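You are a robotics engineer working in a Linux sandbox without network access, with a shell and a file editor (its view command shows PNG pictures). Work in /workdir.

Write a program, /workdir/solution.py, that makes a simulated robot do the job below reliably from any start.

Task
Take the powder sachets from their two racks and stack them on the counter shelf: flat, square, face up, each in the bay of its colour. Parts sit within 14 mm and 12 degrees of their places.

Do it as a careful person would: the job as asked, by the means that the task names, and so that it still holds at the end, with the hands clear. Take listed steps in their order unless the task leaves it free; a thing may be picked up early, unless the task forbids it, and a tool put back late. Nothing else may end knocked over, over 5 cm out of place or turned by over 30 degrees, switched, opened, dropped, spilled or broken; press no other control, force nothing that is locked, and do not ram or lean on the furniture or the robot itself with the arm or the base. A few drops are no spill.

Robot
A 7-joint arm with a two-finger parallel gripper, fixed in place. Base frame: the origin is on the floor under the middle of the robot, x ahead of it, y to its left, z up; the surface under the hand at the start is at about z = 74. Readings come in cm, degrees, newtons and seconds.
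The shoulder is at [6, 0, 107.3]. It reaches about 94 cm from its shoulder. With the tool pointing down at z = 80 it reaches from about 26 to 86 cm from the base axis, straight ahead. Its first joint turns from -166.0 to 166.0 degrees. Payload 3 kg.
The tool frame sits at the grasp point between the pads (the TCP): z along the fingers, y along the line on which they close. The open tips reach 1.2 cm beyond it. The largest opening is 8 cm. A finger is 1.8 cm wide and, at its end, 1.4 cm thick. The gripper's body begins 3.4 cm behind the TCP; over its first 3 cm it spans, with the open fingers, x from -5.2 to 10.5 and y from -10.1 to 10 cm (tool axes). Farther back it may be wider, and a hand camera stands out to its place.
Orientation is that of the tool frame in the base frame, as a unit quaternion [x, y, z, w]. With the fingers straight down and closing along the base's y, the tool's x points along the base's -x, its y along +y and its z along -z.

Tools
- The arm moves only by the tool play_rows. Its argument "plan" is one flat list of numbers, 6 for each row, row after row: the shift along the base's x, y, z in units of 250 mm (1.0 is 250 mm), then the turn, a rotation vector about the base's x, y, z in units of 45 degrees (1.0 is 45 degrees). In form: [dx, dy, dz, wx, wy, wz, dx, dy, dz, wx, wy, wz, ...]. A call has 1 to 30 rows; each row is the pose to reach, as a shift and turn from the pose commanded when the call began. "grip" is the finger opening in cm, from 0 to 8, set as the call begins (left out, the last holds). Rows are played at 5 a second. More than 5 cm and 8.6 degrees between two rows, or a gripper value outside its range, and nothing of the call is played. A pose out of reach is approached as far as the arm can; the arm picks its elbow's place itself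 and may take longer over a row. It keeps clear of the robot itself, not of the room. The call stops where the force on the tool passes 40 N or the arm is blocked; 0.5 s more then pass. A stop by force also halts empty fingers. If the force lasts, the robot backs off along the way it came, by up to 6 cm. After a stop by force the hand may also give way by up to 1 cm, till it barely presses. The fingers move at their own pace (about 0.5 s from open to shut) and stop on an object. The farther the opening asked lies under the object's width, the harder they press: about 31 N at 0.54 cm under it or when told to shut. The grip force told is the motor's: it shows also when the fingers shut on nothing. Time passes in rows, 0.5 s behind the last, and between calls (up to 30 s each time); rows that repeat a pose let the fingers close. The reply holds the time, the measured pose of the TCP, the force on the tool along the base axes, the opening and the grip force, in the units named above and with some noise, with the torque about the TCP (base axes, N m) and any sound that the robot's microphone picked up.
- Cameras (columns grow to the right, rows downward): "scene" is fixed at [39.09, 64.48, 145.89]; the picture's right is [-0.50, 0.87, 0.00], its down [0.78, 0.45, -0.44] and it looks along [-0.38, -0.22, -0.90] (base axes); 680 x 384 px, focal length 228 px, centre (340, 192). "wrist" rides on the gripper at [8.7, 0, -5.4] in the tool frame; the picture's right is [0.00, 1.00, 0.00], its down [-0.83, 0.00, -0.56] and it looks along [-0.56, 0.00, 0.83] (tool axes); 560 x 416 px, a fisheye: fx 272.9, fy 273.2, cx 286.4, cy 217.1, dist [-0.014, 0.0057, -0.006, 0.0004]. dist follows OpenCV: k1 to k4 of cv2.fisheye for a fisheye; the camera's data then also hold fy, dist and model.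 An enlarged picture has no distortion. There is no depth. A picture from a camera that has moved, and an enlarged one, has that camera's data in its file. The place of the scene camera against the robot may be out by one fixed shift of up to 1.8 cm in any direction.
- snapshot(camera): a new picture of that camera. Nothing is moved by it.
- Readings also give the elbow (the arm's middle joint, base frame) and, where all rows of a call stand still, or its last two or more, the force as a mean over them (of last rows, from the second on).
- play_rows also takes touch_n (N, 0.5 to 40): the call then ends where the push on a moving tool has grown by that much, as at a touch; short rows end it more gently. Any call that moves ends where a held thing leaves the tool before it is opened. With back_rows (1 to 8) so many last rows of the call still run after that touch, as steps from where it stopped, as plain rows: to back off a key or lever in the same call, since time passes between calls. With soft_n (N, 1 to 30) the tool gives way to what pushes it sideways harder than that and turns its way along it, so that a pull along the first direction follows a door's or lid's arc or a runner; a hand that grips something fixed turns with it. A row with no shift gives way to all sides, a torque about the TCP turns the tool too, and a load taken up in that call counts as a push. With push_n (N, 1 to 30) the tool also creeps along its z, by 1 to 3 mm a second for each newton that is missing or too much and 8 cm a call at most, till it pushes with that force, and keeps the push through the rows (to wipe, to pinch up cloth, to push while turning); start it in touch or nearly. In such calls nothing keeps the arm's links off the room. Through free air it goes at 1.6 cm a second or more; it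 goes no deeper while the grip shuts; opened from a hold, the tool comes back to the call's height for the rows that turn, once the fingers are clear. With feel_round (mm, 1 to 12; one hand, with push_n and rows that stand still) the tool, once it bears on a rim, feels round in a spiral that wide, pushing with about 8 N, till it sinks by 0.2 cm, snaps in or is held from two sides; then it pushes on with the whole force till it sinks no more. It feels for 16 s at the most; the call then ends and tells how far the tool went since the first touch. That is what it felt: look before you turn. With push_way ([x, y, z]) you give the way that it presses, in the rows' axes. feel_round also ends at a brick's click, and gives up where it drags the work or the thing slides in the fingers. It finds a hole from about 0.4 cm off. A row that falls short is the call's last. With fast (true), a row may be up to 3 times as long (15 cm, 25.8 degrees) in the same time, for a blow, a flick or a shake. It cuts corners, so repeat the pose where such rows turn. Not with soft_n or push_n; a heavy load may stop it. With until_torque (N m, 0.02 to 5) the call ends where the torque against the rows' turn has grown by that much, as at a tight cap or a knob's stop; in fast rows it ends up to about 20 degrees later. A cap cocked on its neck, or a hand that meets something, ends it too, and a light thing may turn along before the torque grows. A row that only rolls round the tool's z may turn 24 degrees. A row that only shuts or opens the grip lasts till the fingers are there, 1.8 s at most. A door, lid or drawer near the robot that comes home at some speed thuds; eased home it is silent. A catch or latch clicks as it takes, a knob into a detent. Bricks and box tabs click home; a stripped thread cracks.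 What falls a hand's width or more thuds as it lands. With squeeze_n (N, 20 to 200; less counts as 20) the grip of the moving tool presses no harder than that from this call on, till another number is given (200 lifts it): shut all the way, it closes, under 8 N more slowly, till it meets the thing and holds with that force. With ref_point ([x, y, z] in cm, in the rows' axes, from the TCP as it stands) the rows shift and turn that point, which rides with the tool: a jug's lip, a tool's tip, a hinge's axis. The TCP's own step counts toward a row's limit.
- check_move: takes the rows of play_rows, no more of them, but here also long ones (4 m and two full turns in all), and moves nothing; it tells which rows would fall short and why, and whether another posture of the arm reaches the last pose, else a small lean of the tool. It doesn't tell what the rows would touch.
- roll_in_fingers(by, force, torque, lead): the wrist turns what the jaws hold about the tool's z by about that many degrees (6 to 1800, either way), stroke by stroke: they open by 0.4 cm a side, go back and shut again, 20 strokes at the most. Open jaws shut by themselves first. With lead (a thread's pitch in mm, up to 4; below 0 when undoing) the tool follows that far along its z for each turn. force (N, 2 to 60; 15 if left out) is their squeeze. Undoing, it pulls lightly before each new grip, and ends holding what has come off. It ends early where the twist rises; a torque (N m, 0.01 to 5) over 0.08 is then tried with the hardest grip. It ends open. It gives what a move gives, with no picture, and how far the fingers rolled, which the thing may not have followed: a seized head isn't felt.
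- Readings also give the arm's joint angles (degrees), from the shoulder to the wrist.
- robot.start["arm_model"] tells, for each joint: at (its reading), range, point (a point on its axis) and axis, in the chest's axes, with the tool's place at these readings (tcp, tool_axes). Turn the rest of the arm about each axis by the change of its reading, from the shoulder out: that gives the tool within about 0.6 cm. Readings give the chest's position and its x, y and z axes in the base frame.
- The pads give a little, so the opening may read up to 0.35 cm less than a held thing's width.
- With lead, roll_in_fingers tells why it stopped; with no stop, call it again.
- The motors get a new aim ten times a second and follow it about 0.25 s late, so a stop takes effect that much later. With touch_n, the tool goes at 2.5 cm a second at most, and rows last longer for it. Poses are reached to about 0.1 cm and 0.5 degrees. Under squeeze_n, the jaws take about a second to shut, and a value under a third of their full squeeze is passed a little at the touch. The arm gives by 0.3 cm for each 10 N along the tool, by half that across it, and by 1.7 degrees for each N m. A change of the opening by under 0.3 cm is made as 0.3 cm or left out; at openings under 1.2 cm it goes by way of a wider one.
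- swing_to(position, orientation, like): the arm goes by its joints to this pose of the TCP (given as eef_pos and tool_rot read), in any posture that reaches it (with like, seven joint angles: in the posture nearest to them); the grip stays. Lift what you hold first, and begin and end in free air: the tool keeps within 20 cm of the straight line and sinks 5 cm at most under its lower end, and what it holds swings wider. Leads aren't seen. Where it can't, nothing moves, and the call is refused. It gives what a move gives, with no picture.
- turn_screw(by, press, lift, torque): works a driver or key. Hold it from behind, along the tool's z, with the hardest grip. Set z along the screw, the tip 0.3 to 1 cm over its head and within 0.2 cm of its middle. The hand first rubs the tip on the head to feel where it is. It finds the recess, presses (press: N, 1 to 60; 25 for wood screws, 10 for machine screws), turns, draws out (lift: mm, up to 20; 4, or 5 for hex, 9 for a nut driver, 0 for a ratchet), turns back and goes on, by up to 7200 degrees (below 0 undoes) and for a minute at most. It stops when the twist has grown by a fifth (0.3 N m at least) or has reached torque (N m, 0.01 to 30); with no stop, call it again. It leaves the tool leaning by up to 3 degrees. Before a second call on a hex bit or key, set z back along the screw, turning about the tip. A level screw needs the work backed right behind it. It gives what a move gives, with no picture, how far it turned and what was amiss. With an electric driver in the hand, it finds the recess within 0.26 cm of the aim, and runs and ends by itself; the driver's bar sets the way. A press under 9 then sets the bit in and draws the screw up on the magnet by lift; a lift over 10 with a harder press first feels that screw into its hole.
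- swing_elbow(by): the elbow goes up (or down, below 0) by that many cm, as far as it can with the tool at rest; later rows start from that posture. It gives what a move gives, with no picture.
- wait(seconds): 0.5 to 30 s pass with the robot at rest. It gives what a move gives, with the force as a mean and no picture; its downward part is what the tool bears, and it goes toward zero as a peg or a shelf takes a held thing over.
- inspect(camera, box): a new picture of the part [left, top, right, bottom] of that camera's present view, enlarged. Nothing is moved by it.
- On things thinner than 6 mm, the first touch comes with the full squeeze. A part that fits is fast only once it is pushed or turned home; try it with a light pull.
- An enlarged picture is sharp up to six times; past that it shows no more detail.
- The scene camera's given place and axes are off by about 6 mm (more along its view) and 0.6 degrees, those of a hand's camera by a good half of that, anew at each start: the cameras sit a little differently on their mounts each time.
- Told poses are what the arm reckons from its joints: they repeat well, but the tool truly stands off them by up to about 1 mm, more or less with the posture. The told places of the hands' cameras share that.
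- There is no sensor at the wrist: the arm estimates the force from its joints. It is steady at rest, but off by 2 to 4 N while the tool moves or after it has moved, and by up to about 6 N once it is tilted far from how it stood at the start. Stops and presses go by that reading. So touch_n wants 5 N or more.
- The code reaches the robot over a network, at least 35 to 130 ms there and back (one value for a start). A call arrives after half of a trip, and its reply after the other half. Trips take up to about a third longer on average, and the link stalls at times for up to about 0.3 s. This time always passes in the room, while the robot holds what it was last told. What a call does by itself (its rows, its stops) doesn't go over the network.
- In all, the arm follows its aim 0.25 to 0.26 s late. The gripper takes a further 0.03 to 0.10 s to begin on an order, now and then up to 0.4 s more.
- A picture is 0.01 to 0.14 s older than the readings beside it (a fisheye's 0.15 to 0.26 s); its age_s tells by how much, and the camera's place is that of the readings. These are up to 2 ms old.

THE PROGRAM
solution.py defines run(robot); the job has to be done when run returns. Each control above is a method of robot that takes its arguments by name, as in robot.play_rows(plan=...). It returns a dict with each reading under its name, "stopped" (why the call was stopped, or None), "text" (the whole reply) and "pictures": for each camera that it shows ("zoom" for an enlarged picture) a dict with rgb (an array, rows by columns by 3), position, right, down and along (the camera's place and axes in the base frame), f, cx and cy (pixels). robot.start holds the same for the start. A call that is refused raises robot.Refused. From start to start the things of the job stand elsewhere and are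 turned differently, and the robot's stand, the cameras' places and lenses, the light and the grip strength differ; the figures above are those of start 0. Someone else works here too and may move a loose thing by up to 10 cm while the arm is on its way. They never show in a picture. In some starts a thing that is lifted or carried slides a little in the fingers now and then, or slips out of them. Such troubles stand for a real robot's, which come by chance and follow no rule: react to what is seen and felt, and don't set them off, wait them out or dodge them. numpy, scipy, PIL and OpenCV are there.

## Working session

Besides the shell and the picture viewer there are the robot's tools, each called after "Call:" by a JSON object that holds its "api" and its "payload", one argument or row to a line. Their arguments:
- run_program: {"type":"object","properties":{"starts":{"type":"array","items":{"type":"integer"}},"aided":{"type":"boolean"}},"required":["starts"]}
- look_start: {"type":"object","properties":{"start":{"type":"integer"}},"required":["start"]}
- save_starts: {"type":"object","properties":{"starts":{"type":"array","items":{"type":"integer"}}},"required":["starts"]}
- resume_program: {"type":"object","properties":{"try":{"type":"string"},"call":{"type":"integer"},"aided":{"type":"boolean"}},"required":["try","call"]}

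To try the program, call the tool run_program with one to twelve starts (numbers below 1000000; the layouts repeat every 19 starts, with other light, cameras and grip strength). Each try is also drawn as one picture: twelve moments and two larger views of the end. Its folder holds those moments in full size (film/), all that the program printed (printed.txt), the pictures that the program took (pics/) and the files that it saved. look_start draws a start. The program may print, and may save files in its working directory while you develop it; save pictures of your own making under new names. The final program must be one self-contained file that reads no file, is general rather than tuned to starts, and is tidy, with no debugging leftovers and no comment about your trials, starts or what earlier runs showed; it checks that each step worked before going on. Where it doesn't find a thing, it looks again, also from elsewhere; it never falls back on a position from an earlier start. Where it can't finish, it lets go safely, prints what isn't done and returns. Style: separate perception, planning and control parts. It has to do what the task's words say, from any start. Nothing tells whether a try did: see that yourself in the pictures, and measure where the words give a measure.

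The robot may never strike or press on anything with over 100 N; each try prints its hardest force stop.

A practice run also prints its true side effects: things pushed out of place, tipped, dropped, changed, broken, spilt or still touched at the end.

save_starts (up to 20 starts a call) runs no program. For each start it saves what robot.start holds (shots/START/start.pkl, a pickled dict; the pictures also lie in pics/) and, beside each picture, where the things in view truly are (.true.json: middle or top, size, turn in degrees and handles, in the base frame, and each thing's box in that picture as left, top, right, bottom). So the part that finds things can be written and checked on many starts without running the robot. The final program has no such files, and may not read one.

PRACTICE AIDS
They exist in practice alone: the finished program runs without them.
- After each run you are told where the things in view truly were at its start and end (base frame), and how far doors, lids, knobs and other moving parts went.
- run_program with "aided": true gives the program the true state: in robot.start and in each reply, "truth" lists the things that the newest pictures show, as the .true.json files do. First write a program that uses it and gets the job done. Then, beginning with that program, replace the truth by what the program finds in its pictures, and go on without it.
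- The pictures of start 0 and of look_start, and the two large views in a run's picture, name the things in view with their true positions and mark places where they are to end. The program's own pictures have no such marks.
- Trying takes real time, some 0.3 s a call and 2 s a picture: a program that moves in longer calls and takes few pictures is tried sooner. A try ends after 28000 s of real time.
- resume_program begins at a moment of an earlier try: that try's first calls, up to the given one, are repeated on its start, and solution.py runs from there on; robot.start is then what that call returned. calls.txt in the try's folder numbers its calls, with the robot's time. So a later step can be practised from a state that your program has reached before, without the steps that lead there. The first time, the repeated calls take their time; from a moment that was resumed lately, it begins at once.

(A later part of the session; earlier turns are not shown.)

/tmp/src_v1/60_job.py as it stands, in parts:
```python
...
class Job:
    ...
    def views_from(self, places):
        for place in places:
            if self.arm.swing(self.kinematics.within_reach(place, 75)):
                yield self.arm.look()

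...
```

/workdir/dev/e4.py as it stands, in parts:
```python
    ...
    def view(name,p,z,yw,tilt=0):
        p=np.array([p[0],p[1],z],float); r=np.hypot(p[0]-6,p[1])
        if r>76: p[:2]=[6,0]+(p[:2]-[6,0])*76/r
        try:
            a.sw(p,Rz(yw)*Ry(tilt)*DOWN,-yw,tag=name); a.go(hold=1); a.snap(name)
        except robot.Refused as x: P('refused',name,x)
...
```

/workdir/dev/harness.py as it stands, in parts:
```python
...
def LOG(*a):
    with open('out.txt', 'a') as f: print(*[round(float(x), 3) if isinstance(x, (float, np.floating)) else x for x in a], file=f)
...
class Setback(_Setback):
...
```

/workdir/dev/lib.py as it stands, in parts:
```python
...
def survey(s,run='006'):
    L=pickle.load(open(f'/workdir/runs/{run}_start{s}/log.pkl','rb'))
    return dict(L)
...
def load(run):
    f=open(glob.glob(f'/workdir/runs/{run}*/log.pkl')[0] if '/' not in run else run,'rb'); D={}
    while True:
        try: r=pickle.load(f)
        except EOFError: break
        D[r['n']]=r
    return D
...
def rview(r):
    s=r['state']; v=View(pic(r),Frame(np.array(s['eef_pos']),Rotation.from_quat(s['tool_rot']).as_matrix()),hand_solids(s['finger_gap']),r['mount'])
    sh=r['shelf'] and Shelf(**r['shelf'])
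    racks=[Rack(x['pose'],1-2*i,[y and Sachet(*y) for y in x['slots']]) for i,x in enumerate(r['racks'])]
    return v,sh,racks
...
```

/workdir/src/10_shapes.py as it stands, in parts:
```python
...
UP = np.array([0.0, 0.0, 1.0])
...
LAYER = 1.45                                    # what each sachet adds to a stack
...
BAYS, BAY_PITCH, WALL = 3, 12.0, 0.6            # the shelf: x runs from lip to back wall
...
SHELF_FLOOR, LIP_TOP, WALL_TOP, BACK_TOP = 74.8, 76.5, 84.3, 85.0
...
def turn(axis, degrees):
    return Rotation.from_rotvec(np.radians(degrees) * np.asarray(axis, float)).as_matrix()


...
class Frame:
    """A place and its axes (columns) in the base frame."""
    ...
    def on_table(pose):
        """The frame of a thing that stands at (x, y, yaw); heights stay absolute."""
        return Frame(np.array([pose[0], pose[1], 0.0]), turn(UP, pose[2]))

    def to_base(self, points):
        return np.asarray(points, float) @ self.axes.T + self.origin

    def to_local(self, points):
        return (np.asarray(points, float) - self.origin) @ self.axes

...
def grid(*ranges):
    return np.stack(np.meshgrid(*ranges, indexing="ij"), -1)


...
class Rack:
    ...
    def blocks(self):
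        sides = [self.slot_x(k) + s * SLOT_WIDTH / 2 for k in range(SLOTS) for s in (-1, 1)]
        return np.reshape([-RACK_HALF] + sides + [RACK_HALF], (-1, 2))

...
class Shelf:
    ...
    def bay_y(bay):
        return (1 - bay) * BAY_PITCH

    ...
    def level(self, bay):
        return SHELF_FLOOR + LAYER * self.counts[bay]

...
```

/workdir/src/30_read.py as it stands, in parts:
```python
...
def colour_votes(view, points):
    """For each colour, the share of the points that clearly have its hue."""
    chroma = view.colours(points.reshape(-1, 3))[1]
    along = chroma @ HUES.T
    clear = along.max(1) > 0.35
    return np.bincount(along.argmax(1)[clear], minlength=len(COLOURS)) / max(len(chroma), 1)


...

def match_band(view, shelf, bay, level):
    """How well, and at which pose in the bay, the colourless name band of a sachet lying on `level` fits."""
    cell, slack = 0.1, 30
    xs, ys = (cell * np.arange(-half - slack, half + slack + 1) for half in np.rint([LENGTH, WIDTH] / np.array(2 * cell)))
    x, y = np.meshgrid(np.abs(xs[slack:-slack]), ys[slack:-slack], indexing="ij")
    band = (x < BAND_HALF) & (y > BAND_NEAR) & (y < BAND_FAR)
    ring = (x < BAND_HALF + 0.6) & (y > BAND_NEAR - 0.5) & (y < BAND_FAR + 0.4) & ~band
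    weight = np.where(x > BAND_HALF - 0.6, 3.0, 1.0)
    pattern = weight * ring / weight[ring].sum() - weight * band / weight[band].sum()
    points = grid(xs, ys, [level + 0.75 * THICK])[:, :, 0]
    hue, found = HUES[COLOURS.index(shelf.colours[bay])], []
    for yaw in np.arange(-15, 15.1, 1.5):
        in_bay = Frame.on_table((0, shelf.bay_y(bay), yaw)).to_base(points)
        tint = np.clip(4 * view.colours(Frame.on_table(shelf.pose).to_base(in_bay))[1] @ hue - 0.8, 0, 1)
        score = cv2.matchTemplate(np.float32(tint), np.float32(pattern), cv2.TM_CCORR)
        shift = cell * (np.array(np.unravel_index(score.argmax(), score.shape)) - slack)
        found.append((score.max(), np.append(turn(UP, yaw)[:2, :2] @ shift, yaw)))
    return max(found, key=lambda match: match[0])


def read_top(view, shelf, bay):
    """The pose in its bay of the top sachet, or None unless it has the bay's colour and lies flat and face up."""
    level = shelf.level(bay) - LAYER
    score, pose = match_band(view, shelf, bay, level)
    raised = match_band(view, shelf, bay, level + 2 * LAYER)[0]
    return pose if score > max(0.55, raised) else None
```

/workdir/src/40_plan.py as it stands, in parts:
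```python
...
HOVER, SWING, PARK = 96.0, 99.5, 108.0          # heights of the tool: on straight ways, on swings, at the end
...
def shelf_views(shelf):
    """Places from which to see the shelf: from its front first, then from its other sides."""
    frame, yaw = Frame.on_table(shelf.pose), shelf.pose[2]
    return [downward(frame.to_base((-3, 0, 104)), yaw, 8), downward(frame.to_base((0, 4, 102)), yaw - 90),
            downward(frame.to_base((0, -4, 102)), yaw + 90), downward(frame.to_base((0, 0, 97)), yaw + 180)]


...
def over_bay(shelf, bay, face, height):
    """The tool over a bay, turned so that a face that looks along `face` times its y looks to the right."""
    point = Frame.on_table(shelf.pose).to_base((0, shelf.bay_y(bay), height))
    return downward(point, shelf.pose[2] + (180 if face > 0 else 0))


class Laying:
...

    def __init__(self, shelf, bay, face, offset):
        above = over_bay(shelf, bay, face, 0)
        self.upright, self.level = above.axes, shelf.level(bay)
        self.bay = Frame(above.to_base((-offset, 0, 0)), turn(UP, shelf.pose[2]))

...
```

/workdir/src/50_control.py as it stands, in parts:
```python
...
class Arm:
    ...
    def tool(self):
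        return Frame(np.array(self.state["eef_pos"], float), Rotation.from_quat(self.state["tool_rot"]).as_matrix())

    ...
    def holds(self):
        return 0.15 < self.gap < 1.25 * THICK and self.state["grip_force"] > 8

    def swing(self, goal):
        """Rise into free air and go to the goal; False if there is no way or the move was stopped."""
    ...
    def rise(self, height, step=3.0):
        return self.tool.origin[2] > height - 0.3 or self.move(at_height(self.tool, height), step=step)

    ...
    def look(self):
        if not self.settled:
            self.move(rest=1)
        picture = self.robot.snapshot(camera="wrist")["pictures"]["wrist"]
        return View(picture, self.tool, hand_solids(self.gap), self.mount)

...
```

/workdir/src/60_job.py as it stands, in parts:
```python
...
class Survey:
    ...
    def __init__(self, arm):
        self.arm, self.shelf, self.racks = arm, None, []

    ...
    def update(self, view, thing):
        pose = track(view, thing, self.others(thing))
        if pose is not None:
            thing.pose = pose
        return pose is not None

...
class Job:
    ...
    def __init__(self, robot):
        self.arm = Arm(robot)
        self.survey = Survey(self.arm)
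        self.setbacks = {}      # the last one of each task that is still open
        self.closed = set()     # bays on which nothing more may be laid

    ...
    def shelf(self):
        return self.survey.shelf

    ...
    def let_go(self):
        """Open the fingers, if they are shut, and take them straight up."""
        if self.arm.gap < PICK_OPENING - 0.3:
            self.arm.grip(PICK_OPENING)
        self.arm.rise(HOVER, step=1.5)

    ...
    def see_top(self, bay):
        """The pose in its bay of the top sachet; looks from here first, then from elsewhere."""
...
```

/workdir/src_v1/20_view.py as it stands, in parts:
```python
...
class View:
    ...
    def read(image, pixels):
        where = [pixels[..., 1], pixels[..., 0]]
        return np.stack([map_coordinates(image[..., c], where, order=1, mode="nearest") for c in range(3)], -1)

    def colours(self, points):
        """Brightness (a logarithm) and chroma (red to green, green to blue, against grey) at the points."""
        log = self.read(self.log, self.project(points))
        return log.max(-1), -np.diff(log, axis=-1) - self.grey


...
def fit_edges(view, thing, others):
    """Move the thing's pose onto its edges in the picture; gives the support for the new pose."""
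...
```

```bash
cd /workdir; cat src/50_control.py src/60_job.py
```

```text
# =============================================================================
# Control
# =============================================================================

class Setback(Exception):
    """A step did not work."""


class Arm:
    """Moves of the tool to frames in the base, and pictures of its camera."""

    def __init__(self, robot):
        self.robot, self.state = robot, robot.start
        self.kinematics = Kinematics(robot.start)
        self.mount = np.zeros(6)
        self.settled = False    # whether a picture, which is a little old, would show the tool where it is

    @property
    def tool(self):
        return Frame(np.array(self.state["eef_pos"], float), Rotation.from_quat(self.state["tool_rot"]).as_matrix())

    @property
    def gap(self):
        return self.state["finger_gap"]

    def holds(self):
        return 0.15 < self.gap < 1.25 * THICK and self.state["grip_force"] > 8

    def swing(self, goal):
        """Rise into free air and go to the goal; False if there is no way or the move was stopped."""
        posture = self.kinematics.posture(goal)
        if posture is None or not self.rise(HOVER - 1):
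            return False
        try:
            self.state = self.robot.swing_to(position=goal.origin.tolist(), like=posture.tolist(),
                                             orientation=Rotation.from_matrix(goal.axes).as_quat().tolist())
        except self.robot.Refused:
            return False
        self.settled = False
        return not self.state["stopped"]

    def move(self, *goals, step=3.0, spin=None, rest=0, **options):
        """Go straight through the goals at `step` cm and `spin` degrees a row, then rest; False if it fell short."""
        path, spin = [self.tool], spin or min(8.0, 4 * step)
        for goal in goals:
            last = path[-1]
            count = int(max(np.linalg.norm(goal.origin - last.origin) / step, np.linalg.norm(last.turn_to(goal)) / spin)) + 1
            path += [last.toward(goal, (k + 1) / count) for k in range(count)]
        path += [path[-1]] * rest
        for first in range(0, len(path) - 1, 30):
            begin = path[first]
            rows = [np.append((frame.origin - begin.origin) / 25, begin.turn_to(frame) / 45)
                    for frame in path[first + 1:first + 31]]
            try:
                self.state = self.robot.play_rows(plan=np.concatenate(rows).tolist(), **options)
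            except self.robot.Refused:
                return False
            self.settled = rest > 0 and not self.state["stopped"]
            if self.state["stopped"]:
                return False
        return np.linalg.norm(self.tool.origin - path[-1].origin) < 0.5

    def carry(self, goal):
        """Go straight to the goal, turning the way that the wrist's range allows."""
        posture = self.kinematics.posture(goal)
        if posture is None:
            return False
        midway = self.kinematics.forward((posture + self.state["joint angles"]) / 2)[0]
        halfway = self.tool.toward(goal, 0.5)
        if halfway.axes[:, 0] @ midway.axes[:, 0] < 0:
            halfway = Frame(halfway.origin, turn(UP, 180) @ halfway.axes)
        return self.move(halfway, goal, step=5.0, spin=16.0, rest=1, fast=True)

    def rise(self, height, step=3.0):
        return self.tool.origin[2] > height - 0.3 or self.move(at_height(self.tool, height), step=step)

    def grip(self, opening):
        self.move(rest=4, grip=opening)

    def look(self):
        if not self.settled:
            self.move(rest=1)
        picture = self.robot.snapshot(camera="wrist")["pictures"]["wrist"]
        return View(picture, self.tool, hand_solids(self.gap), self.mount)

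    def views_from(self, places):
        """A view from each of the places that the arm gets to, or from as near as it reaches."""
        for place in places:
            if self.swing(self.kinematics.within_reach(place)):
                yield self.look()


# =============================================================================
# The job
# =============================================================================

ATTEMPTS = 6        # at each step
ROUNDS = 2          # through all the sachets


class Survey:
    """Takes the camera round, and keeps the poses and contents of the shelf and the racks."""

    def __init__(self, arm):
        self.arm, self.shelf, self.racks = arm, None, []

    def others(self, thing):
        return [other for other in (self.shelf, *self.racks) if other is not thing]

    def find_shelf(self):
        """Find the shelf, read its labels and calibrate the camera on it."""
        shoulder = self.arm.kinematics.shoulder
        for height in (108, 115):
            for bearing in (25, 0, 50, -25, -50):
                for view in self.arm.views_from([downward(shoulder + 38 * heading(bearing) + height * UP, bearing)]):
                    ahead = Shelf(np.append((shoulder + 55 * heading(bearing))[:2], bearing))
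                    support, pose = search(view, ahead, (), 35.0, 60.0)
                    if support > 0.25 and self.examine(Shelf(pose)):
                        return
        raise Setback("the shelf was not found")

    def examine(self, shelf):
        views = list(self.arm.views_from(shelf_views(shelf)))
        if len(views) < 3:
            return False
        shelf.pose = search(views[0], shelf, (), 12.0, 20.0)[1]
        mount, support = calibrate(views, shelf)
        shelf.colours = read_bays(views[0], shelf)
        if support < SURE or not shelf.colours:
            return False
        self.shelf, self.arm.mount = shelf, mount
        return True

    def find_rack(self, side):
        """Find the rack on one side of the shelf, and read it."""
        beside = np.append(Frame.on_table(self.shelf.pose).to_base((2, side * 33, 0))[:2], self.shelf.pose[2])
        rack = Rack(beside, side)
        for radius in (14.0, 24.0):
            for view in self.arm.views_from(rack_views(self.shelf, side)):
                support, pose = search(view, rack, self.others(rack), radius, 35.0)
                if support > SURE:
                    rack.pose = pose
                    self.racks.append(rack)
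                    return self.read_rack(rack, [read_slots(view, rack)])
        raise Setback(f"{rack} was not found")

    def row_views(self, rack, slots):
        """Views of the rack from over these slots, or from over the last place of its row that is in reach."""
        for slot in slots:
            slot -= max(self.arm.kinematics.overreach(rack, slot), 0) / PITCH
            for view in self.arm.views_from([over_slot(rack, slot, HOVER)]):
                if self.update(view, rack):
                    yield view

    def read_rack(self, rack, readings):
        """Add readings from along the rack's row until each unread slot's colour and facing are plain."""
        for view in self.row_views(rack, (0.5, 5.5, 2.5, 7, 4, 1.5)):
            readings.append(read_slots(view, rack))
            if len(readings) > 2:
                rack.slots = [new if old is UNREAD else old for old, new in zip(rack.slots, judge_slots(readings))]
            if UNREAD not in rack.slots:
                return

    def recount(self, rack):
        """Look into the slots again, for sachets that are gone from theirs or have dropped into another."""
        for view in self.row_views(rack, (7, 4, 1)):
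            under = Frame.on_table(rack.pose).to_local(view.tool.origin)[0]
            for slot, sachet in enumerate(rack.slots):
                if abs(rack.slot_x(slot) - under) < 1.15 * PITCH:
                    rack.slots[slot] = (sachet or UNREAD) if slot_filled(view, rack, slot) else None
        if UNREAD in rack.slots:
            self.read_rack(rack, [])

    def update(self, view, thing):
        pose = track(view, thing, self.others(thing))
        if pose is not None:
            thing.pose = pose
        return pose is not None

    def confirm(self, thing):
        """A view from here, if it shows the thing still standing where it stood."""
        before, view = thing.pose, self.arm.look()
        if not self.update(view, thing):
            lookouts = shelf_views(thing)[:3] if thing is self.shelf else rack_views(self.shelf, thing.side)
            found = any(self.update(other, thing) for other in self.arm.views_from(lookouts))
            raise Setback(f"{thing} was not {'where expected' if found else 'to be seen'}")
        if apart(before, thing.pose):
            raise Setback(f"{thing} was not where expected")
        return view

    def approach(self, thing, place):
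        if not self.arm.swing(place):
            raise Setback(f"the hand did not get to {thing}")
        return self.confirm(thing)


class Job:
    """Moves the sachets one by one, colour by colour, and notes what it could not do."""

    def __init__(self, robot):
        self.arm = Arm(robot)
        self.survey = Survey(self.arm)
        self.setbacks = {}      # the last one of each task that is still open
        self.closed = set()     # bays on which nothing more may be laid

    @property
    def shelf(self):
        return self.survey.shelf

    def attempt(self, step, recover, *arguments):
        """Repeat a step until it works, recovering after each setback."""
        for left in reversed(range(ATTEMPTS)):
            try:
                return step(*arguments)
            except Setback:
                recover()
                if not left:
                    raise

    def let_go(self):
        """Open the fingers, if they are shut, and take them straight up."""
        if self.arm.gap < PICK_OPENING - 0.3:
            self.arm.grip(PICK_OPENING)
        self.arm.rise(HOVER, step=1.5)

    def lift_clear(self):
        """Take the held sachet back up to where it can be carried."""
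        self.arm.rise(HOVER, step=1.5)

    # ---- at the racks

    def pinch(self, rack, slot):
        """Shut the fingers on the top edge of the sachet in a slot."""
        arm = self.arm
        view = self.survey.approach(rack, over_slot(rack, slot, HOVER))
        if not slot_filled(view, rack, slot):
            raise Setback("its slot is empty")
        arm.move(over_slot(rack, slot, SACHET_TOP + 6), grip=PICK_OPENING)
        if not arm.move(over_slot(rack, slot, SACHET_TOP - 0.8), step=0.5, touch_n=8):
            raise Setback("the fingers met something on their way down")
        # Their thick roots pass between the neighbours only once the fingers are nearly shut.
        arm.move(arm.tool, arm.tool, over_slot(rack, slot, SACHET_TOP - PINCH), step=0.25, touch_n=8, grip=SNUG_OPENING)
        arm.grip(0)
        if not arm.holds() or not pinched_right(arm.look(), rack.slots[slot].colour):
            raise Setback("the fingers missed it")

    def slide(self, rack, distance):
        """Draw the rack in along its row by the pinched sachet, or push it back."""
        before, row = self.arm.tool, heading(rack.pose[2])
        slid = self.arm.move(before.shifted(-distance * row), step=0.5, touch_n=15)
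        drawn = (before.origin - self.arm.tool.origin) @ row
        rack.pose, rack.drawn = rack.pose - drawn * row, rack.drawn + drawn
        if not slid:
            raise Setback(f"{rack} did not slide")

    def take(self, rack, slot):
        """Lift a sachet out; gives the way that its face looks along the tool's y.

        A rack is drawn in while some of its sachets are out of reach, and pushed back once none are.
        """
        arm, filled = self.arm, rack.known()
        if arm.kinematics.overreach(rack, slot) > 0.5:
            self.pinch(rack, filled[0])
            self.slide(rack, arm.kinematics.overreach(rack, filled[-1]))
            self.let_go()
        self.pinch(rack, slot)
        room = -arm.kinematics.overreach(rack, filled[-1])
        if rack.drawn > 0.5 and (room > rack.drawn or len(filled) == 1):
            self.slide(rack, -min(rack.drawn, room))
        if not arm.rise(HOVER, step=1.5) or not arm.holds():
            raise Setback("it slipped out of the fingers")
        return np.sign(rack.slots[slot].facing * heading(rack.pose[2]) @ arm.tool.axes[:, 1])

    def return_rack(self, rack):
        """Push back a rack that is still drawn in."""
        known = rack.known()
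        if not known:
            raise Setback("it holds no sachet to push it by")
        self.pinch(rack, known[0])
        self.slide(rack, -min(rack.drawn, -self.arm.kinematics.overreach(rack, known[0])))
        self.let_go()

    def put_back(self, rack, slot):
        """Lower the held sachet into its slot."""
        self.survey.approach(rack, over_slot(rack, slot, SWING))
        self.arm.move(over_slot(rack, slot, SACHET_TOP + WIDTH), over_slot(rack, slot, SACHET_TOP - PINCH),
                      step=0.5, touch_n=8)
        if self.arm.tool.origin[2] > SACHET_TOP + 1.5:
            raise Setback("it did not go back into its slot")

    # ---- at the shelf

    def stand(self, bay, face):
        """Set the held sachet on its lower edge on the stack; gives the plan to go on with."""
        arm, shelf = self.arm, self.shelf
        if not arm.carry(Laying(shelf, bay, face, 0).entry()) and arm.holds():
            raise Setback("the hand did not get to the shelf")
        if not arm.holds():
            return None
        self.survey.confirm(shelf)
        laying = Laying(shelf, bay, face, 0)
        if arm.move(laying.standing(3.5), step=2.0):
            arm.move(laying.standing(0.5), step=0.25, touch_n=6)
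        elif arm.holds():
            raise Setback("it met something on its way down")
        return laying if arm.holds() else None

    def tip_over(self, laying):
        """Let the standing sachet sink over, with a finger under it as far as the hand can follow."""
        arm = self.arm
        arm.grip(PICK_OPENING)
        arm.move(laying.propping(57, PICK_OPENING), step=0.6)
        arm.move(*(laying.propping(slope, LAY_OPENING) for slope in (48, 40, 30)), laying.released(),
                 step=0.5, grip=LAY_OPENING)

    def see_top(self, bay):
        """The pose in its bay of the top sachet; looks from here first, then from elsewhere."""
        places = [over_bay(self.shelf, bay, face, SWING + 2) for face in (-1, 1)] + shelf_views(self.shelf)[1:3]
        for view in chain([self.arm.look()], self.arm.views_from(places)):
            pose = read_top(view, self.shelf, bay) if self.survey.update(view, self.shelf) else None
            if pose is not None:
                return pose
        return None

    def square_up(self, bay):
        """See that the top sachet lies in its place, and push it home from the front while it doesn't."""
        arm = self.arm
        for left in reversed(range(3)):
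            arm.rise(SWING)
            pose = self.see_top(bay)
            if pose is None:
                self.closed.add(bay)
                raise Setback("the top sachet does not lie flat and face up")
            if not needs_nudge(pose):
                return
            before, home = plan_nudge(self.shelf, bay)
            if left and arm.swing(at_height(before, HOVER)) and arm.move(before, step=0.5, touch_n=8):
                arm.move(home, step=0.3, touch_n=10)
                arm.move(before, step=1.0)
        raise Setback("the top sachet lies askew or too far forward")

    # ---- the whole

    def transfer(self, rack, slot, bay):
        face = self.attempt(self.take, self.let_go, rack, slot)
        sachet, rack.slots[slot] = rack.slots[slot], None
        try:
            laying = self.attempt(self.stand, self.lift_clear, bay, face)
        except Setback:
            self.closed.add(bay)
            self.attempt(self.put_back, self.lift_clear, rack, slot)
            rack.slots[slot] = sachet
            raise
        if laying is None:
            raise Setback("it fell on the way to the shelf")
        if self.arm.holds():
            self.tip_over(laying)
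        self.shelf.counts[bay] += 1
        self.square_up(bay)

    def perform(self, task, step, *arguments):
        """Do a step; if it fails, let go, note that and leave the way free for the next."""
        self.setbacks.pop(task, None)
        try:
            step(*arguments)
        except Setback as setback:
            self.setbacks[task] = setback
            self.let_go()

    def fill(self, bay):
        colour = self.shelf.colours[bay]
        for rack in self.survey.racks:
            for slot in reversed(rack.filled()):
                if rack.slots[slot].colour == colour and bay not in self.closed:
                    self.perform(f"the {colour} sachet from slot {slot + 1} of {rack}", self.transfer, rack, slot, bay)

    def work(self):
        survey = self.survey
        survey.find_shelf()
        for side in (1, -1):
            self.perform(f"the sachets on the {SIDES[side]}", survey.find_rack, side)
        for _ in range(ROUNDS):
            if any(rack.filled() for rack in survey.racks):
                for bay in range(BAYS):
                    self.fill(bay)
                for rack in survey.racks:
                    survey.recount(rack)
        for rack in survey.racks:
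            if rack.drawn > 1.5:
                self.perform(f"pushing back {rack}", self.attempt, self.return_rack, self.let_go, rack)
        for bay, colour in enumerate(self.shelf.colours):
            if self.shelf.counts[bay] and self.arm.swing(over_bay(self.shelf, bay, -1, SWING)):
                self.perform(f"the {colour} stack", self.square_up, bay)

    def report(self):
        lines = [f"{task}: {setback}" for task, setback in self.setbacks.items()]
        lines += [f"{len(rack.filled())} sachets are left in {rack}" for rack in self.survey.racks if rack.filled()]
        return "\n".join(f"Not done: {line}" for line in lines) or f"Done: {sum(self.shelf.counts)} sachets are stacked."


def run(robot):
    job = Job(robot)
    job.perform("the job", job.work)
    job.arm.rise(PARK)
    print(job.report())
```

```bash
cd /workdir; cat dev/harness.py dev/sum.sh dev/lib.py dev/x4.py dev/drops.py dev/mkset.py; ls runs | tail -30; ls /tmp/strays.pkl
```

```text
# ---- development harness ----
import pickle, time, traceback
np.set_printoptions(precision=2, suppress=True, linewidth=200)
def LOG(*a):
    with open('out.txt', 'a') as f: print(*[round(float(x), 3) if isinstance(x, (float, np.floating)) else x for x in a], file=f)
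class Spy:
    KNOWN = ('time','eef_pos','tool_rot','force','torque','finger_gap','grip_force','joint angles','elbow','chest position','chest axes',"joints allow a turn about the tool's z of", 'mean force')
    def __init__(s, r):
        s.r = r; s.start = r.start; s.Refused = r.Refused; s.n = 0; s.last = r.start; s.pics = []; s.seen = []; s.job = None
        s.truth(r.start)
    def truth(s, o):
        for t in o.get('truth', []):
            c = np.array(t['centre']); key = np.r_[c, t.get('tilt', 0) / 10]
            if s.n and s.last['grip_force'] > 8 and 'sachet' in t['name'] and c[2] > 88:
                LOG('      H', s.job.arm.tool.to_local(c), t.get('tilt'), round(t['foot_top_z'][1] - t['foot_top_z'][0], 1))
            elif all(np.abs(key - k).max() > 0.35 for k in s.seen):
                s.seen.append(key)
                if s.n > 12 and (abs(c[2] - 79.3) > .15 or 'sachet' not in t['name']): LOG('      T', t['name'][-12:], t['centre'], t['yaw'], t.get('tilt'), t.get('foot_top_z'))
    def __getattr__(s, name):
        def call(**kw):
            try: o = getattr(s.r, name)(**kw)
            except s.r.Refused as e:
                LOG('   !! REFUSED', name, e); raise
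            s.n += 1
            if 'eef_pos' in o:
                s.last = o
                ex = [l[:110] for l in o['text'].split('\n') if l.split(':')[0] not in s.KNOWN and l != o['stopped']]
                if len(kw.get('plan', [])) != 6 or ex or o['stopped']:
                    LOG(f'   #{s.n}', name[:5], o['time'], o['eef_pos'], 'F', o['force'], 'g', o['finger_gap'], o['grip_force'], 'q', [round(x) for x in o['joint angles']], (o['stopped'] or '')[:70], *ex)
            else:
                p = {k: dict(v, rgb=cv2.imencode('.png', np.asarray(v['rgb'], np.uint8))[1]) for k, v in o['pictures'].items()}
                j = s.job
                rec = dict(n=s.n, pictures=p, truth=o.get('truth'), state={k: s.last[k] for k in ('eef_pos', 'tool_rot', 'finger_gap', 'time')}, mount=j.arm.mount,
                           shelf=j.shelf and dict(vars(j.shelf)), racks=[dict(pose=r.pose, slots=[x and (x.colour, x.facing) for x in r.slots]) for r in j.survey.racks])
                with open('log.pkl', 'ab') as f: pickle.dump(rec, f)
                LOG(f'   #{s.n} pic')
                s.truth(o)
            return o
        return call
def spy_on(name, say, owner=None):
    f = getattr(owner, name) if owner else globals()[name]
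    def g(*a, **k):
        r = f(*a, **k); w = say(r, *a)
        if w: LOG(name, *w)
        return r
    setattr(owner, name, g) if owner else globals().__setitem__(name, g)
spy_on('best_fit', lambda r, v, t, *a: (t, r[0], r[1], r[1] - t.pose))
spy_on('calibrate', lambda r, v, t: (t.pose, *r, len(v)))
spy_on('match_band', lambda r, v, s, b, l: (b, s.counts[b], l, *r))
spy_on('judge_slots', lambda r, R: (''.join('-' if not x else '?' if x is UNREAD else x.colour[0].upper() if x.facing < 0 else x.colour[0] for x in r), len(R)))
spy_on('posture', lambda r, k, g: ('!! NONE', g.origin) if r is None else (), Kinematics)
_Setback = Setback
class Setback(_Setback):
    def __init__(s, m):
        super().__init__(m); LOG('!! SETBACK', m)
_Job, _run = Job, run
class Job(_Job):
    def __init__(s, robot):
        super().__init__(robot); robot.job = s
    def transfer(s, rack, slot, bay):
        LOG('== transfer', rack, slot, bay, s.shelf.counts, 'drawn', rack.drawn); return super().transfer(rack, slot, bay)
    def tip_over(s, laying):
        LOG('stood', s.arm.tool.origin[2] - laying.standing().origin[2]); return super().tip_over(laying)
def run(robot):
    t = time.process_time(); spy = Spy(robot)
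    _run(spy)
    LOG('cpu', time.process_time() - t)
#!/bin/sh
cd /workdir; python3 dev/acc.py $1 $2
for d in runs/$1_start*; do echo "$d: $(grep judge_slots $d/out.txt | awk '{printf "%s(%s) ", $2, $3}') maxdrawn $(grep '== transfer' $d/out.txt | awk '{if($NF>m)m=$NF}END{print m+0}') stood $(grep '^stood' $d/out.txt | awk 'NR==1{a=$2;b=$2}{if($2<a)a=$2;if($2>b)b=$2}END{print a,b}') offs $(grep held_offset $d/out.txt | grep -v ' 0.0$' | tr '\n' ' ') $(tail -1 $d/out.txt)"; grep '!!' $d/out.txt | cut -c1-120 | sort | uniq -c; grep 'left the tool' $d/out.txt | cut -c1-50; done
import glob,pickle,sys,time,json
exec(''.join(open(f).read() for f in sorted(glob.glob('/workdir/src/*.py'))))
np.set_printoptions(precision=2,suppress=True,linewidth=200)
def survey(s,run='006'):
    L=pickle.load(open(f'/workdir/runs/{run}_start{s}/log.pkl','rb'))
    return dict(L)
def true_racks(s):
    t=json.load(open(f'/workdir/shots/{s%19}/pics/000_scene.true.json'))['things']
    c=np.array([x['centre'] for x in t]); out=[]
    for g in (c[:9],c[9:]):
        k=np.arange(len(g))-4; A=np.polyfit(k,g[:,:2],1)
        out.append(np.array([A[1,0],A[1,1],np.degrees(np.arctan2(A[0,1],A[0,0]))]))
    return out
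def draw(view,things,sc=2):
    im=cv2.resize((255*(view.rgb[:,:,::-1]/255)**.75).astype(np.uint8),None,fx=sc,fy=sc,interpolation=cv2.INTER_CUBIC)
    for t in things:
        p=Frame.on_table(t.pose).to_base(t.edges()[0]); p=p[view.sees(p,things)]
        for u in view.project(p): cv2.circle(im,tuple(np.rint((u+.5)*sc-.5).astype(int)),1,(255,255,0),-1)
    return im
def mont(ims,cols,out='/tmp/a.png',sc=1):
    h=max(i.shape[0] for i in ims); w=max(i.shape[1] for i in ims)
    rows=(len(ims)+cols-1)//cols
    M=np.zeros((rows*h,cols*w,3),np.uint8)
    for k,i in enumerate(ims):
        if i.ndim==2: i=np.dstack([i]*3)
        M[k//cols*h:k//cols*h+i.shape[0],k%cols*w:k%cols*w+i.shape[1]]=i
    cv2.imwrite(out,cv2.resize(M,None,fx=sc,fy=sc,interpolation=cv2.INTER_AREA) if sc!=1 else M)
def mkview(D,n,mount=np.zeros(6),gap=8):
    st=D['start']; f=lambda p:Frame(np.array(p['position'],float),np.array([p['right'],p['down'],p['along']],float).T)
    c0=f(st['pictures']['wrist']); T0=Frame(np.array(st['eef_pos']),Rotation.from_quat(st['tool_rot']).as_matrix())
    c=f(D[n]['pictures']['wrist'])
    tool=Frame(c.to_base(c0.to_local(T0.origin)),c.axes@c0.axes.T@T0.axes)
    return View(D[n]['pictures']['wrist'],tool,hand_solids(gap),mount)

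def scatter(x,y,cols,size=400,rad=2):
    im=np.full((size,size,3),255,np.uint8); x=np.asarray(x);y=np.asarray(y)
    x0,x1,y0,y1=x.min(),x.max(),y.min(),y.max()
    f=lambda a,b:(int(35+(a-x0)/(x1-x0)*(size-45)),int(size-20-(b-y0)/(y1-y0)*(size-30)))
    for t in np.linspace(0,1,5):
        a=x0+t*(x1-x0); b=y0+t*(y1-y0)
        cv2.putText(im,f'{a:.2f}',(f(a,y0)[0]-15,size-4),0,.35,(0,0,0),1); cv2.putText(im,f'{b:.2f}',(0,f(x0,b)[1]+4),0,.35,(0,0,0),1)
    for a,b,c,r in zip(x,y,cols,np.broadcast_to(rad,x.shape)): cv2.circle(im,f(a,b),int(r),c,-1)
    return im
BGR=[(0,140,255),(200,0,160),(0,170,0),(90,90,90)]

def load(run):
    f=open(glob.glob(f'/workdir/runs/{run}*/log.pkl')[0] if '/' not in run else run,'rb'); D={}
    while True:
        try: r=pickle.load(f)
        except EOFError: break
        D[r['n']]=r
    return D
def pic(r,cam=None):
    p=r['pictures'][cam or list(r['pictures'])[0]]; return dict(p,rgb=cv2.imdecode(p['rgb'],1))
def rview(r):
    s=r['state']; v=View(pic(r),Frame(np.array(s['eef_pos']),Rotation.from_quat(s['tool_rot']).as_matrix()),hand_solids(s['finger_gap']),r['mount'])
    sh=r['shelf'] and Shelf(**r['shelf'])
    racks=[Rack(x['pose'],1-2*i,[y and Sachet(*y) for y in x['slots']]) for i,x in enumerate(r['racks'])]
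    return v,sh,racks
def bgr(r,g=.75): return (255*(pic(r)['rgb'][:,:,::-1]/255)**g).astype(np.uint8)

def true_rack(r,rack):
    F=Frame.on_table(rack.pose); P=[];K=[]
    for t in r['truth']:
        c=F.to_local(t['centre'])
        if 'rack' in t['name'] and np.hypot(*c[:2])<3: return np.array([*t['centre'][:2],rack.pose[2]+wrap(2*(t['yaw']+90-rack.pose[2]))/2])
        if 'powder' in t['name'] and abs(c[2]-79.3)<.15 and abs(c[1])<3 and abs(c[0])<16 and t['tilt']>80: P.append(t['centre'][:2]);K.append(round(c[0]/3.5))
    if len(K)<3: return None
    A=np.polyfit(K,np.array(P),1); return np.array([A[1,0],A[1,1],np.degrees(np.arctan2(A[0,1],A[0,0]))])
# drops on the way, then views of the stray
import random
class Job(Job):
    def drop(s, rack, slot, bay, rnd):
        arm = s.arm
        face = s.attempt(s.take, s.let_go, rack, slot); rack.slots[slot] = None
        goal = Laying(s.shelf, bay, face, 0).entry(); a = arm.tool
        half = a.toward(goal, .5)
        if half.axes[:,0] @ arm.kinematics.forward((arm.kinematics.posture(goal) + arm.state["joint angles"]) / 2)[0].axes[:,0] < 0: half = Frame(half.origin, turn(UP, 180) @ half.axes)
        P = lambda f: a.toward(half, 2 * f) if f < .5 else half.toward(goal, min(2 * f - 1, 1))
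        f = rnd.uniform(.05, 1.2); g = rnd.choice([1.7, 1.7, 8])
        arm.move(*[P(x) for x in np.linspace(0, f, 4)[1:]], step=5, spin=16, fast=True)
        spot = Frame.on_table(s.shelf.pose).to_local(arm.tool.origin)
        arm.move(P(f + .15), P(f + .3), step=5, spin=16, fast=True, grip=g); arm.grip(8)
        LOG('DROP', s.shelf.colours[bay], s.shelf.counts, 'f', f, 'g', g, spot[:2])
        centre = Frame.on_table(s.shelf.pose).to_base((np.clip(spot[0] - 3, -8, 0), np.clip(spot[1], -18, 18), 0))
        arm.rise(101); n0 = arm.robot.n
        list(arm.views_from(shelf_views(Shelf(np.append(centre[:2], s.shelf.pose[2])))))
        LOG('RESULT views', s.shelf.colours[bay], n0, arm.robot.n)
    def work(s):
        s.survey.find_shelf()
        for side in (1, -1): s.survey.find_rack(side)
        rnd = random.Random(s.arm.state['time'] + s.arm.state['eef_pos'][0])
        for bay, colour in enumerate(s.shelf.colours):
            todo = [(rack, slot) for rack in s.survey.racks for slot in reversed(rack.filled()) if rack.slots[slot].colour == colour]
            k = rnd.randrange(5)
            for rack, slot in todo[:k]: s.perform('t', s.transfer, rack, slot, bay)
            s.perform('d', s.drop, *todo[k], bay, rnd)
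        s.setbacks = {}; s.survey.racks = []
exec(open('/workdir/dev/lib.py').read())
import re
for d in sorted(glob.glob(f'/workdir/runs/{sys.argv[1]}_start*')):
    L=open(d+'/out.txt').read().split('\n'); print(d); F=None; on=False
    for l in L:
        if l.startswith('calibrate'):
            p=[float(x) for x in re.search(r'\[(.*?)\]',l).group(1).split()]; F=Frame.on_table(p)
        if l.startswith('DROP'): print(' ',l,end=' '); on=True
        if l.startswith('== '): on=False
        if l.startswith('      T') and on:
            m=re.search(r'T (.*?) \[(.*?)\] (\S+) (\S+) (.*)',l); c=F.to_local(eval('['+m.group(2)+']'))
            print('|',m.group(1)[-4:],c.round(1),'yaw',round(wrap(float(m.group(3))-p[2]+90)),'tilt',m.group(4),m.group(5),end=' ')
        if l.startswith('RESULT'): print('OK' if 'None' not in l else 'BAD')
exec(open('/workdir/dev/lib.py').read())
import re,ast
S=[]
for d in sorted(glob.glob('/workdir/runs/019_start*')+glob.glob('/workdir/runs/020_start*')):
    D=load(d+'/log.pkl'); L=open(d+'/out.txt').read().split('\n')
    drops=[l for l in L if l.startswith('DROP')]; res=[l.split()[2:] for l in L if l.startswith('RESULT views')]
    for dl,(c,a,b) in zip(drops,res):
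        R=[D[n] for n in D if int(a)<n<=int(b)]
        S.append(dict(run=d[14:],colour=c,R=R,drop=dl,spot=[float(x) for x in re.findall(r'\[(.*?)\]',dl)[1].split()]))
pickle.dump(S,open('/tmp/strays.pkl','wb'))
ims=[]
for i,s in enumerate(S):
    im=bgr(s['R'][0],.7)[70:416,40:520].copy(); cv2.putText(im,f"{i} {s['colour']}",(5,25),0,.9,(255,255,0),2); ims.append(im)
mont(ims,6,sc=.55)
print(len(S))
013_start10
013_start11
013_start4
013_start6
013_start8
013_start9
014_start8
015_start0
015_start11
015_start12
015_start14
015_start16
015_start9
016_start13
016_start15
016_start3
017_start17
017_start3
018_start1
018_start18
019_start1
019_start18
020_start10
020_start12
020_start15
020_start2
020_start4
020_start6
020_start7
020_start8
/tmp/strays.pkl
```

View /workdir/start0/pics/000_scene.png

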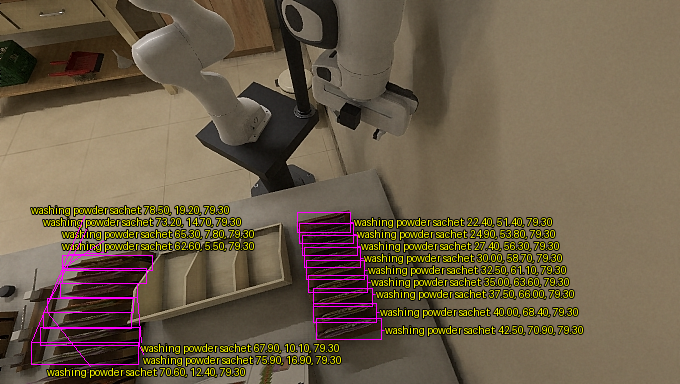

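```bash
cd /workdir; cat dev/acc.py; cat > dev/h1.py <<'E'
exec(open('/workdir/dev/lib.py').read())
for run in ('015_start0','015_start14'):
    D=load(f'/workdir/runs/{run}/log.pkl')
    k=0
    for n,r in D.items():
        if not r['shelf'] or not any(r['shelf']['counts']) or r['state']['finger_gap']<3: continue
        v,sh,racks=rview(r); c=Frame.on_table(sh.pose).to_local(v.tool.origin)
        if abs(c[1])>18 or abs(c[0])>3: continue
        bay=int(round(1-c[1]/12))
        if not sh.counts[bay]: continue
        k+=1
        if k%2: continue
        fit_edges(v,sh,racks)
        out=[match_band(v,sh,bay,sh.level(bay)+(d-1)*LAYER) for d in (-1,0,1)]
        print(n,bay,sh.counts[bay],c.round(1),*[f'{s:.2f} {p.round(1)}' for s,p in out])
E
python3 dev/h1.py
```

```text
exec(open('/workdir/dev/lib.py').read())
import os
verbose='-v' in sys.argv
for d in sorted(glob.glob(f'/workdir/runs/{sys.argv[1]}_start*'),key=lambda d:int(d.split('start')[1])):
    D=load(d+'/log.pkl')
    T=[t for r in D.values() for t in (r['truth'] or []) if 'shelf' in t['name']]
    if not T:
        p=np.median([r['shelf']['pose'] for r in D.values() if r['shelf']],0); T=[dict(centre=p[:2],yaw=p[2]-90)]
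    F=Frame.on_table([*T[-1]['centre'][:2],T[-1]['yaw']+90]); first={}; last={}; held=None; hd={}
    for r in D.values():
        s=r['state']; tool=Frame(np.array(s['eef_pos']),Rotation.from_quat(s['tool_rot']).as_matrix())
        for t in r['truth'] or []:
            if 'sachet' not in t['name'] or 'rack' in t['name']: continue
            c=F.to_local(t['centre'])
            if c[2]>88: held=tool.to_local(t['centre'])*[tool.axes[:,0]@F.axes[:,0],1,1]
            elif abs(c[0])<9 and abs(c[1])<18:
                bay=int(round(1-c[1]/12)); k=(bay,int(round((c[2]-75.5)/1.45)))
                v=(c[0],c[1]-Shelf.bay_y(bay),wrap(t['yaw']-T[-1]['yaw']),t.get('tilt'))
                if k not in first: first[k]=v; hd[k]=held
                last[k]=v
    w=max(last,key=lambda k:np.hypot(*last[k][:2]))
    print(os.path.basename(d),'n',len(last),'worst %.2f'%np.hypot(*last[w][:2]),w,'yaw %.0f'%max(abs(v[2]) for v in last.values()),'tilt',max(abs(v[3]) for v in last.values()))
    if verbose:
        for b in range(3): print('   ',' | '.join('%d: %+.1f,%+.1f>%+.1f,%+.1f'%(k[1],*first[k][:2],*last[k][:2]) for k in sorted(last) if k[0]==b))
83 0 2 [ 0.  13.3 99.5] 0.81 [-0.9 -0.7  0. ] 0.82 [-0.4 -0.8  0. ] 0.70 [ 0.4 -0.8  1.5]
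139 0 4 [-0.1 13.4 99.5] 0.81 [ 1.1 -0.7  0. ] 0.73 [ 1.  -0.9  0. ] 0.61 [-0.9 -0.9  1.5]
183 0 6 [-0.  13.4 99.6] 0.85 [ 0.  -0.7  0. ] 0.79 [-0.2 -0.8  0. ] 0.69 [-0.3 -0.9  0. ]
258 1 3 [ 0.   1.3 99.5] 0.83 [ 0.9 -0.2  0. ] 0.84 [ 0.4 -0.3  1.5] 0.73 [-0.6 -0.4  1.5]
303 1 5 [ 0.   1.3 99.5] 0.89 [ 0.  -0.7  0. ] 0.79 [-0.2 -0.8  0. ] 0.66 [-0.9 -0.9  1.5]
347 2 1 [  0.  -10.7  99.5] 0.68 [-0.4 -0.5  0. ] 0.69 [-0.3 -0.6  0. ] 0.60 [ 0.  -0.7  0. ]
391 2 3 [ -0.1 -10.7  99.5] 0.70 [-0.1 -0.8  0. ] 0.72 [ 0.1 -0.8  0. ] 0.60 [ 0.9 -0.9  0. ]
435 2 5 [  0.  -10.7  99.5] 0.87 [ 0.4 -0.5  0. ] 0.76 [ 0.3 -0.6  1.5] 0.64 [ 0.2 -0.8  0. ]
460 2 6 [ -0.  -12.  101.5] 0.82 [ 0.3 -0.7  0. ] 0.78 [ 0.1 -0.8  1.5] 0.69 [ 0.  -1.   1.5]
484 1 6 [-0.  -0.  99.5] 0.82 [ 0.3 -0.7  0. ] 0.82 [ 0.  -0.9  0. ] 0.72 [ 0.  -1.   1.5]
80 0 2 [ 0.  13.4 99.5] 0.82 [-1.  -0.7  0. ] 0.84 [-0.4 -0.8  0. ] 0.71 [ 0.2 -0.9  0. ]
124 0 4 [-0.  13.3 99.5] 0.84 [ 1.  -0.6  0. ] 0.76 [ 0.9 -0.7  0. ] 0.64 [-1.1 -0.8  0. ]
168 0 6 [-0.  13.3 99.5] 0.87 [ 0.3 -0.5  0. ] 0.81 [ 0.1 -0.6  0. ] 0.71 [ 0.  -0.6  1.5]
212 1 2 [-0.1  1.3 99.5] 0.78 [-0.6 -0.7  0. ] 0.87 [-0.3 -0.8  1.5] 0.72 [ 0.3 -0.9  1.5]
256 1 4 [-0.1  1.3 99.5] 0.81 [ 0.  -0.7  0. ] 0.85 [ 0.8 -0.8  0. ] 0.62 [ 1.2 -0.8  0. ]
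300 1 6 [ 0.   1.4 99.5] 0.81 [-0.1 -0.8  0. ] 0.86 [-0.3 -0.8  1.5] 0.74 [-0.4 -0.9  1.5]
344 2 2 [ -0.  -10.6  99.4] 0.84 [ 0.3 -0.7  0. ] 0.80 [ 0.1 -0.7  1.5] 0.68 [-0.8 -0.8  1.5]
388 2 4 [  0.  -10.7  99.5] 0.85 [ 0.6 -0.8  0. ] 0.76 [ 0.5 -0.9  0. ] 0.63 [-0.8 -0.9  1.5]
432 2 6 [ -0.  -10.7  99.5] 0.76 [-0.4 -0.7  0. ] 0.88 [-0.2 -0.8  0. ] 0.67 [ 0.7 -0.9  0. ]
456 1 6 [ 0.   0.  99.5] 0.81 [-0.2 -0.7  0. ] 0.86 [-0.3 -0.8  1.5] 0.74 [-0.4 -1.   1.5]
```

```bash
cd /workdir; rm -rf src_v2; cp -r src src_v2; python3 - <<'E'
import re
def sub(f,a,b,n=1):
    s=open(f).read(); assert s.count(a)>=1,(f,a); open(f,'w').write(s.replace(a,b) if n==0 else s.replace(a,b,n))
f='src/30_read.py'
sub(f,'def match_band(view, shelf, bay, level):','def match_band(views, shelf, bay, level):')
sub(f,'''        in_bay = Frame.on_table((0, shelf.bay_y(bay), yaw)).to_base(points)
        tint = np.clip(4 * view.colours(Frame.on_table(shelf.pose).to_base(in_bay))[1] @ hue - 0.8, 0, 1)
''','''        in_bay = Frame.on_table(shelf.pose).to_base(Frame.on_table((0, shelf.bay_y(bay), yaw)).to_base(points))
        tint = np.mean([np.clip(4 * view.colours(in_bay)[1] @ hue - 0.8, 0, 1) for view in views], 0)
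''')
sub(f,'match_band(view, shelf, bay, level)\n','match_band([view], shelf, bay, level)\n')
sub(f,'match_band(view, shelf, bay, level + 2','match_band([view], shelf, bay, level + 2')
f='src/40_plan.py'
sub(f,'''    def __init__(self, shelf, bay, face, offset):
        above = over_bay(shelf, bay, face, 0)
        self.upright, self.level = above.axes, shelf.level(bay)
        self.bay = Frame(above.to_base((-offset, 0, 0)), turn(UP, shelf.pose[2]))''','''    def __init__(self, shelf, bay, face):
        above = over_bay(shelf, bay, face, 0)
        self.upright, self.level = above.axes, shelf.level(bay)
        self.bay = Frame(above.origin, turn(UP, shelf.pose[2]))''')
sub('src/60_job.py','bay, face, 0)','bay, face)',0)
E
sed -i 's/bay, face, 0)/bay, face)/' dev/x*.py
cat > dev/h2.py <<'E'
exec(open('/workdir/dev/lib.py').read())
S=pickle.load(open('/tmp/strays.pkl','rb'))
for i,s in enumerate(S):
    V=[rview(r) for r in s['R']]; sh=V[0][1]; views=[v[0] for v in V]
    if len(views)<4: print(i,'few'); continue
    out=[]
    for bay in range(3):
        n=sh.counts[bay]
        if n or sh.colours[bay]==s['colour']:
            out.append(f"{'*' if sh.colours[bay]==s['colour'] else ' '}{bay}:{n} "+' '.join('%.2f'%match_band([views[0],views[3]],sh,bay,sh.level(bay)+(d-1)*LAYER)[0] for d in (-1,0,1,2)))
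    print(i,s['spot'],' | '.join(out))
E
python3 dev/h2.py; grep -h ' g 0\.\| g 1\.[0-5]' runs/015_start0/out.txt | head -5
```

```text
0 [3.28, -16.27] *0:4 0.43 0.48 0.33 0.24
1 few
2 few
3 [-0.55, 6.77] *0:5 0.69 0.71 0.53 0.44
4 [-2.33, -31.56]  0:5 0.33 0.39 0.29 0.15 | *1:5 0.44 0.54 0.57 0.52
5 [-0.18, -14.2]  0:5 0.46 0.48 0.33 0.20 |  1:5 0.52 0.62 0.62 0.57 | *2:4 0.66 0.73 0.76 0.55
6 [-1.88, 20.62] *0:1 0.34 0.34 0.34 0.31
7 [0.02, -1.9]  0:1 0.20 0.34 0.36 0.32 | *1:3 0.74 0.84 0.58 0.55
8 [0.02, -13.79]  0:1 0.18 0.20 0.32 0.26 |  1:3 0.69 0.77 0.44 0.39 | *2:0 0.70 0.74 0.77 0.60
9 [-1.45, -12.22] *0:4 0.57 0.60 0.42 0.20
10 [-0.38, 3.11]  0:4 0.69 0.73 0.56 0.45 | *1:1 0.30 0.31 0.33 0.29
11 [4.71, -25.08]  0:4 0.45 0.50 0.31 0.20 |  1:1 0.25 0.30 0.34 0.30 | *2:3 0.67 0.75 0.78 0.52
12 [0.01, 10.12] *0:1 0.74 0.77 0.62 0.42
13 [-1.56, 4.3]  0:1 0.65 0.68 0.71 0.52 | *1:2 0.35 0.35 0.35 0.32
14 [1.13, -5.4]  0:1 0.54 0.59 0.60 0.41 |  1:2 0.29 0.34 0.35 0.30 | *2:1 0.38 0.41 0.32 0.26
15 [0.49, 11.29] *0:0 0.70 0.73 0.75 0.57
16 [-2.47, 9.19] *1:2 0.73 0.79 0.58 0.51
17 [2.32, 5.56]  1:2 0.76 0.78 0.61 0.50 | *2:1 0.31 0.33 0.33 0.26
18 [1.5, 17.45] *0:0 0.35 0.36 0.36 0.34
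19 [0.19, -4.54] *1:4 0.75 0.79 0.58 0.53
20 [0.01, -13.79]  1:4 0.67 0.72 0.47 0.32 | *2:0 0.16 0.15 0.14 0.14
21 [-0.35, 10.67] *0:2 0.75 0.79 0.60 0.46
22 [4.45, -18.59]  0:2 0.27 0.39 0.43 0.23 | *1:3 0.65 0.73 0.39 0.29
23 [-0.75, 2.42] *0:4 0.69 0.72 0.55 0.42
24 [0.77, -4.25]  0:4 0.64 0.67 0.48 0.31 | *1:3 0.33 0.45 0.50 0.45
25 [6.44, 8.18]  0:4 0.59 0.58 0.42 0.35 |  1:3 0.31 0.43 0.51 0.61 | *2:0 0.00 0.00 0.00 0.01
26 [8.62, -23.53] *0:3 0.40 0.43 0.23 0.23
27 [0.53, -31.82]  0:3 0.40 0.43 0.23 0.22 | *1:4 0.64 0.70 0.43 0.33
28 [0.16, -9.93]  0:3 0.53 0.56 0.32 0.31 |  1:4 0.72 0.76 0.56 0.43 | *2:1 0.63 0.53 0.50 0.41
   #46 play_ 62.2 [37.71, 65.95, 82.14] F [1.7, -2.1, 0.6] g 1.24 30.7 q [62, 51, 3, 79, -3, 50, -68] 
   #49 play_ 66.1 [37.7, 65.96, 99.49] F [1.1, -1.5, -0.7] g 1.24 30.9 q [62, 38, 3, 75, -2, 68, -69] 
   #50 swing 69.4 [44.11, 45.37, 99.51] F [-0.2, -2.4, -1.3] g 1.24 31.0 q [46, 12, 4, 114, -1, 54, -174] 
   #53 play_ 72.5 [40.79, 39.45, 93.99] F [0.6, -0.3, -1.3] g 1.24 31.5 q [49, 8, 4, 129, -22, 47, -157] 
   #54 play_ 76.5 [40.9, 39.43, 85.52] F [1.8, -1.6, 0.3] g 1.22 30.7 q [52, 18, -1, 130, -27, 37, -151] 
```

```bash
cd /workdir; python3 - <<'E'
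def sub(f,a,b,n=1):
    s=open(f).read(); assert s.count(a)>=1,(f,a); open(f,'w').write(s.replace(a,b) if n==0 else s.replace(a,b,n))
f='src/30_read.py'
sub(f,'''    return pose if score > max(0.55, raised) else None
''','''    return pose if score > max(0.55, raised) else None


def stack_grown(views, shelf, bay):
    """Whether one more sachet than counted lies face up in a bay, by the parallax between opposite views."""
    counted, grown = (match_band(views, shelf, bay, shelf.level(bay) - k * LAYER)[0] for k in (1.4, 0.4))
    return grown > max(0.55, counted)


def floor_bare(view, shelf, bay):
    floor = grid(np.arange(-7, 7.1, 0.5), shelf.bay_y(bay) + np.arange(-4.5, 4.6, 0.5), [SHELF_FLOOR])
    return colour_votes(view, Frame.on_table(shelf.pose).to_base(floor)).sum() < 0.04
''')
f='src/60_job.py'
sub(f,'''        if laying is None:
            raise Setback("it fell on the way to the shelf")
        if self.arm.holds():
            self.tip_over(laying)
        self.shelf.counts[bay] += 1
''','''        if laying is None:
            self.trace_fall(bay)
        else:
            self.tip_over(laying)
        self.shelf.counts[bay] += 1
''')
sub(f,'''    # ---- the whole
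''','''    def trace_fall(self, bay):
        """Go on if a sachet that fell on its way lies on its stack; else close the bays that it blocks."""
        self.let_go()
        places = [over_bay(self.shelf, bay, face, SWING + 2) for face in (-1, 1)]
        views = [view for view in self.arm.views_from(places) if self.survey.update(view, self.shelf)]
        if len(views) == 2 and stack_grown(views, self.shelf, bay):
            return
        self.closed.update(other for other in range(BAYS) if not self.in_order(other))
        raise Setback("it fell on the way to the shelf")

    def in_order(self, bay):
        if not self.arm.swing(over_bay(self.shelf, bay, -1, SWING + 2)):
            return False
        return self.see_top(bay) is not None if self.shelf.counts[bay] else floor_bare(self.arm.look(), self.shelf, bay)

    # ---- the whole
''')
sub('dev/harness.py',"    def tip_over(s, laying):","""    def trace_fall(s, bay):
        spot = Frame.on_table(s.shelf.pose).to_local(s.arm.tool.origin)
        LOG('DROP', s.shelf.colours[bay], s.shelf.counts, 'natural', spot[:2])
        s.let_go(); s.arm.rise(101); n0 = s.arm.robot.n
        list(s.arm.views_from(shelf_views(s.shelf)))
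        LOG('RESULT views', s.shelf.colours[bay], n0, s.arm.robot.n)
        return super().trace_fall(bay)
    def tip_over(s, laying):""")
E
dev/build.sh
```

```text
(no output)
```

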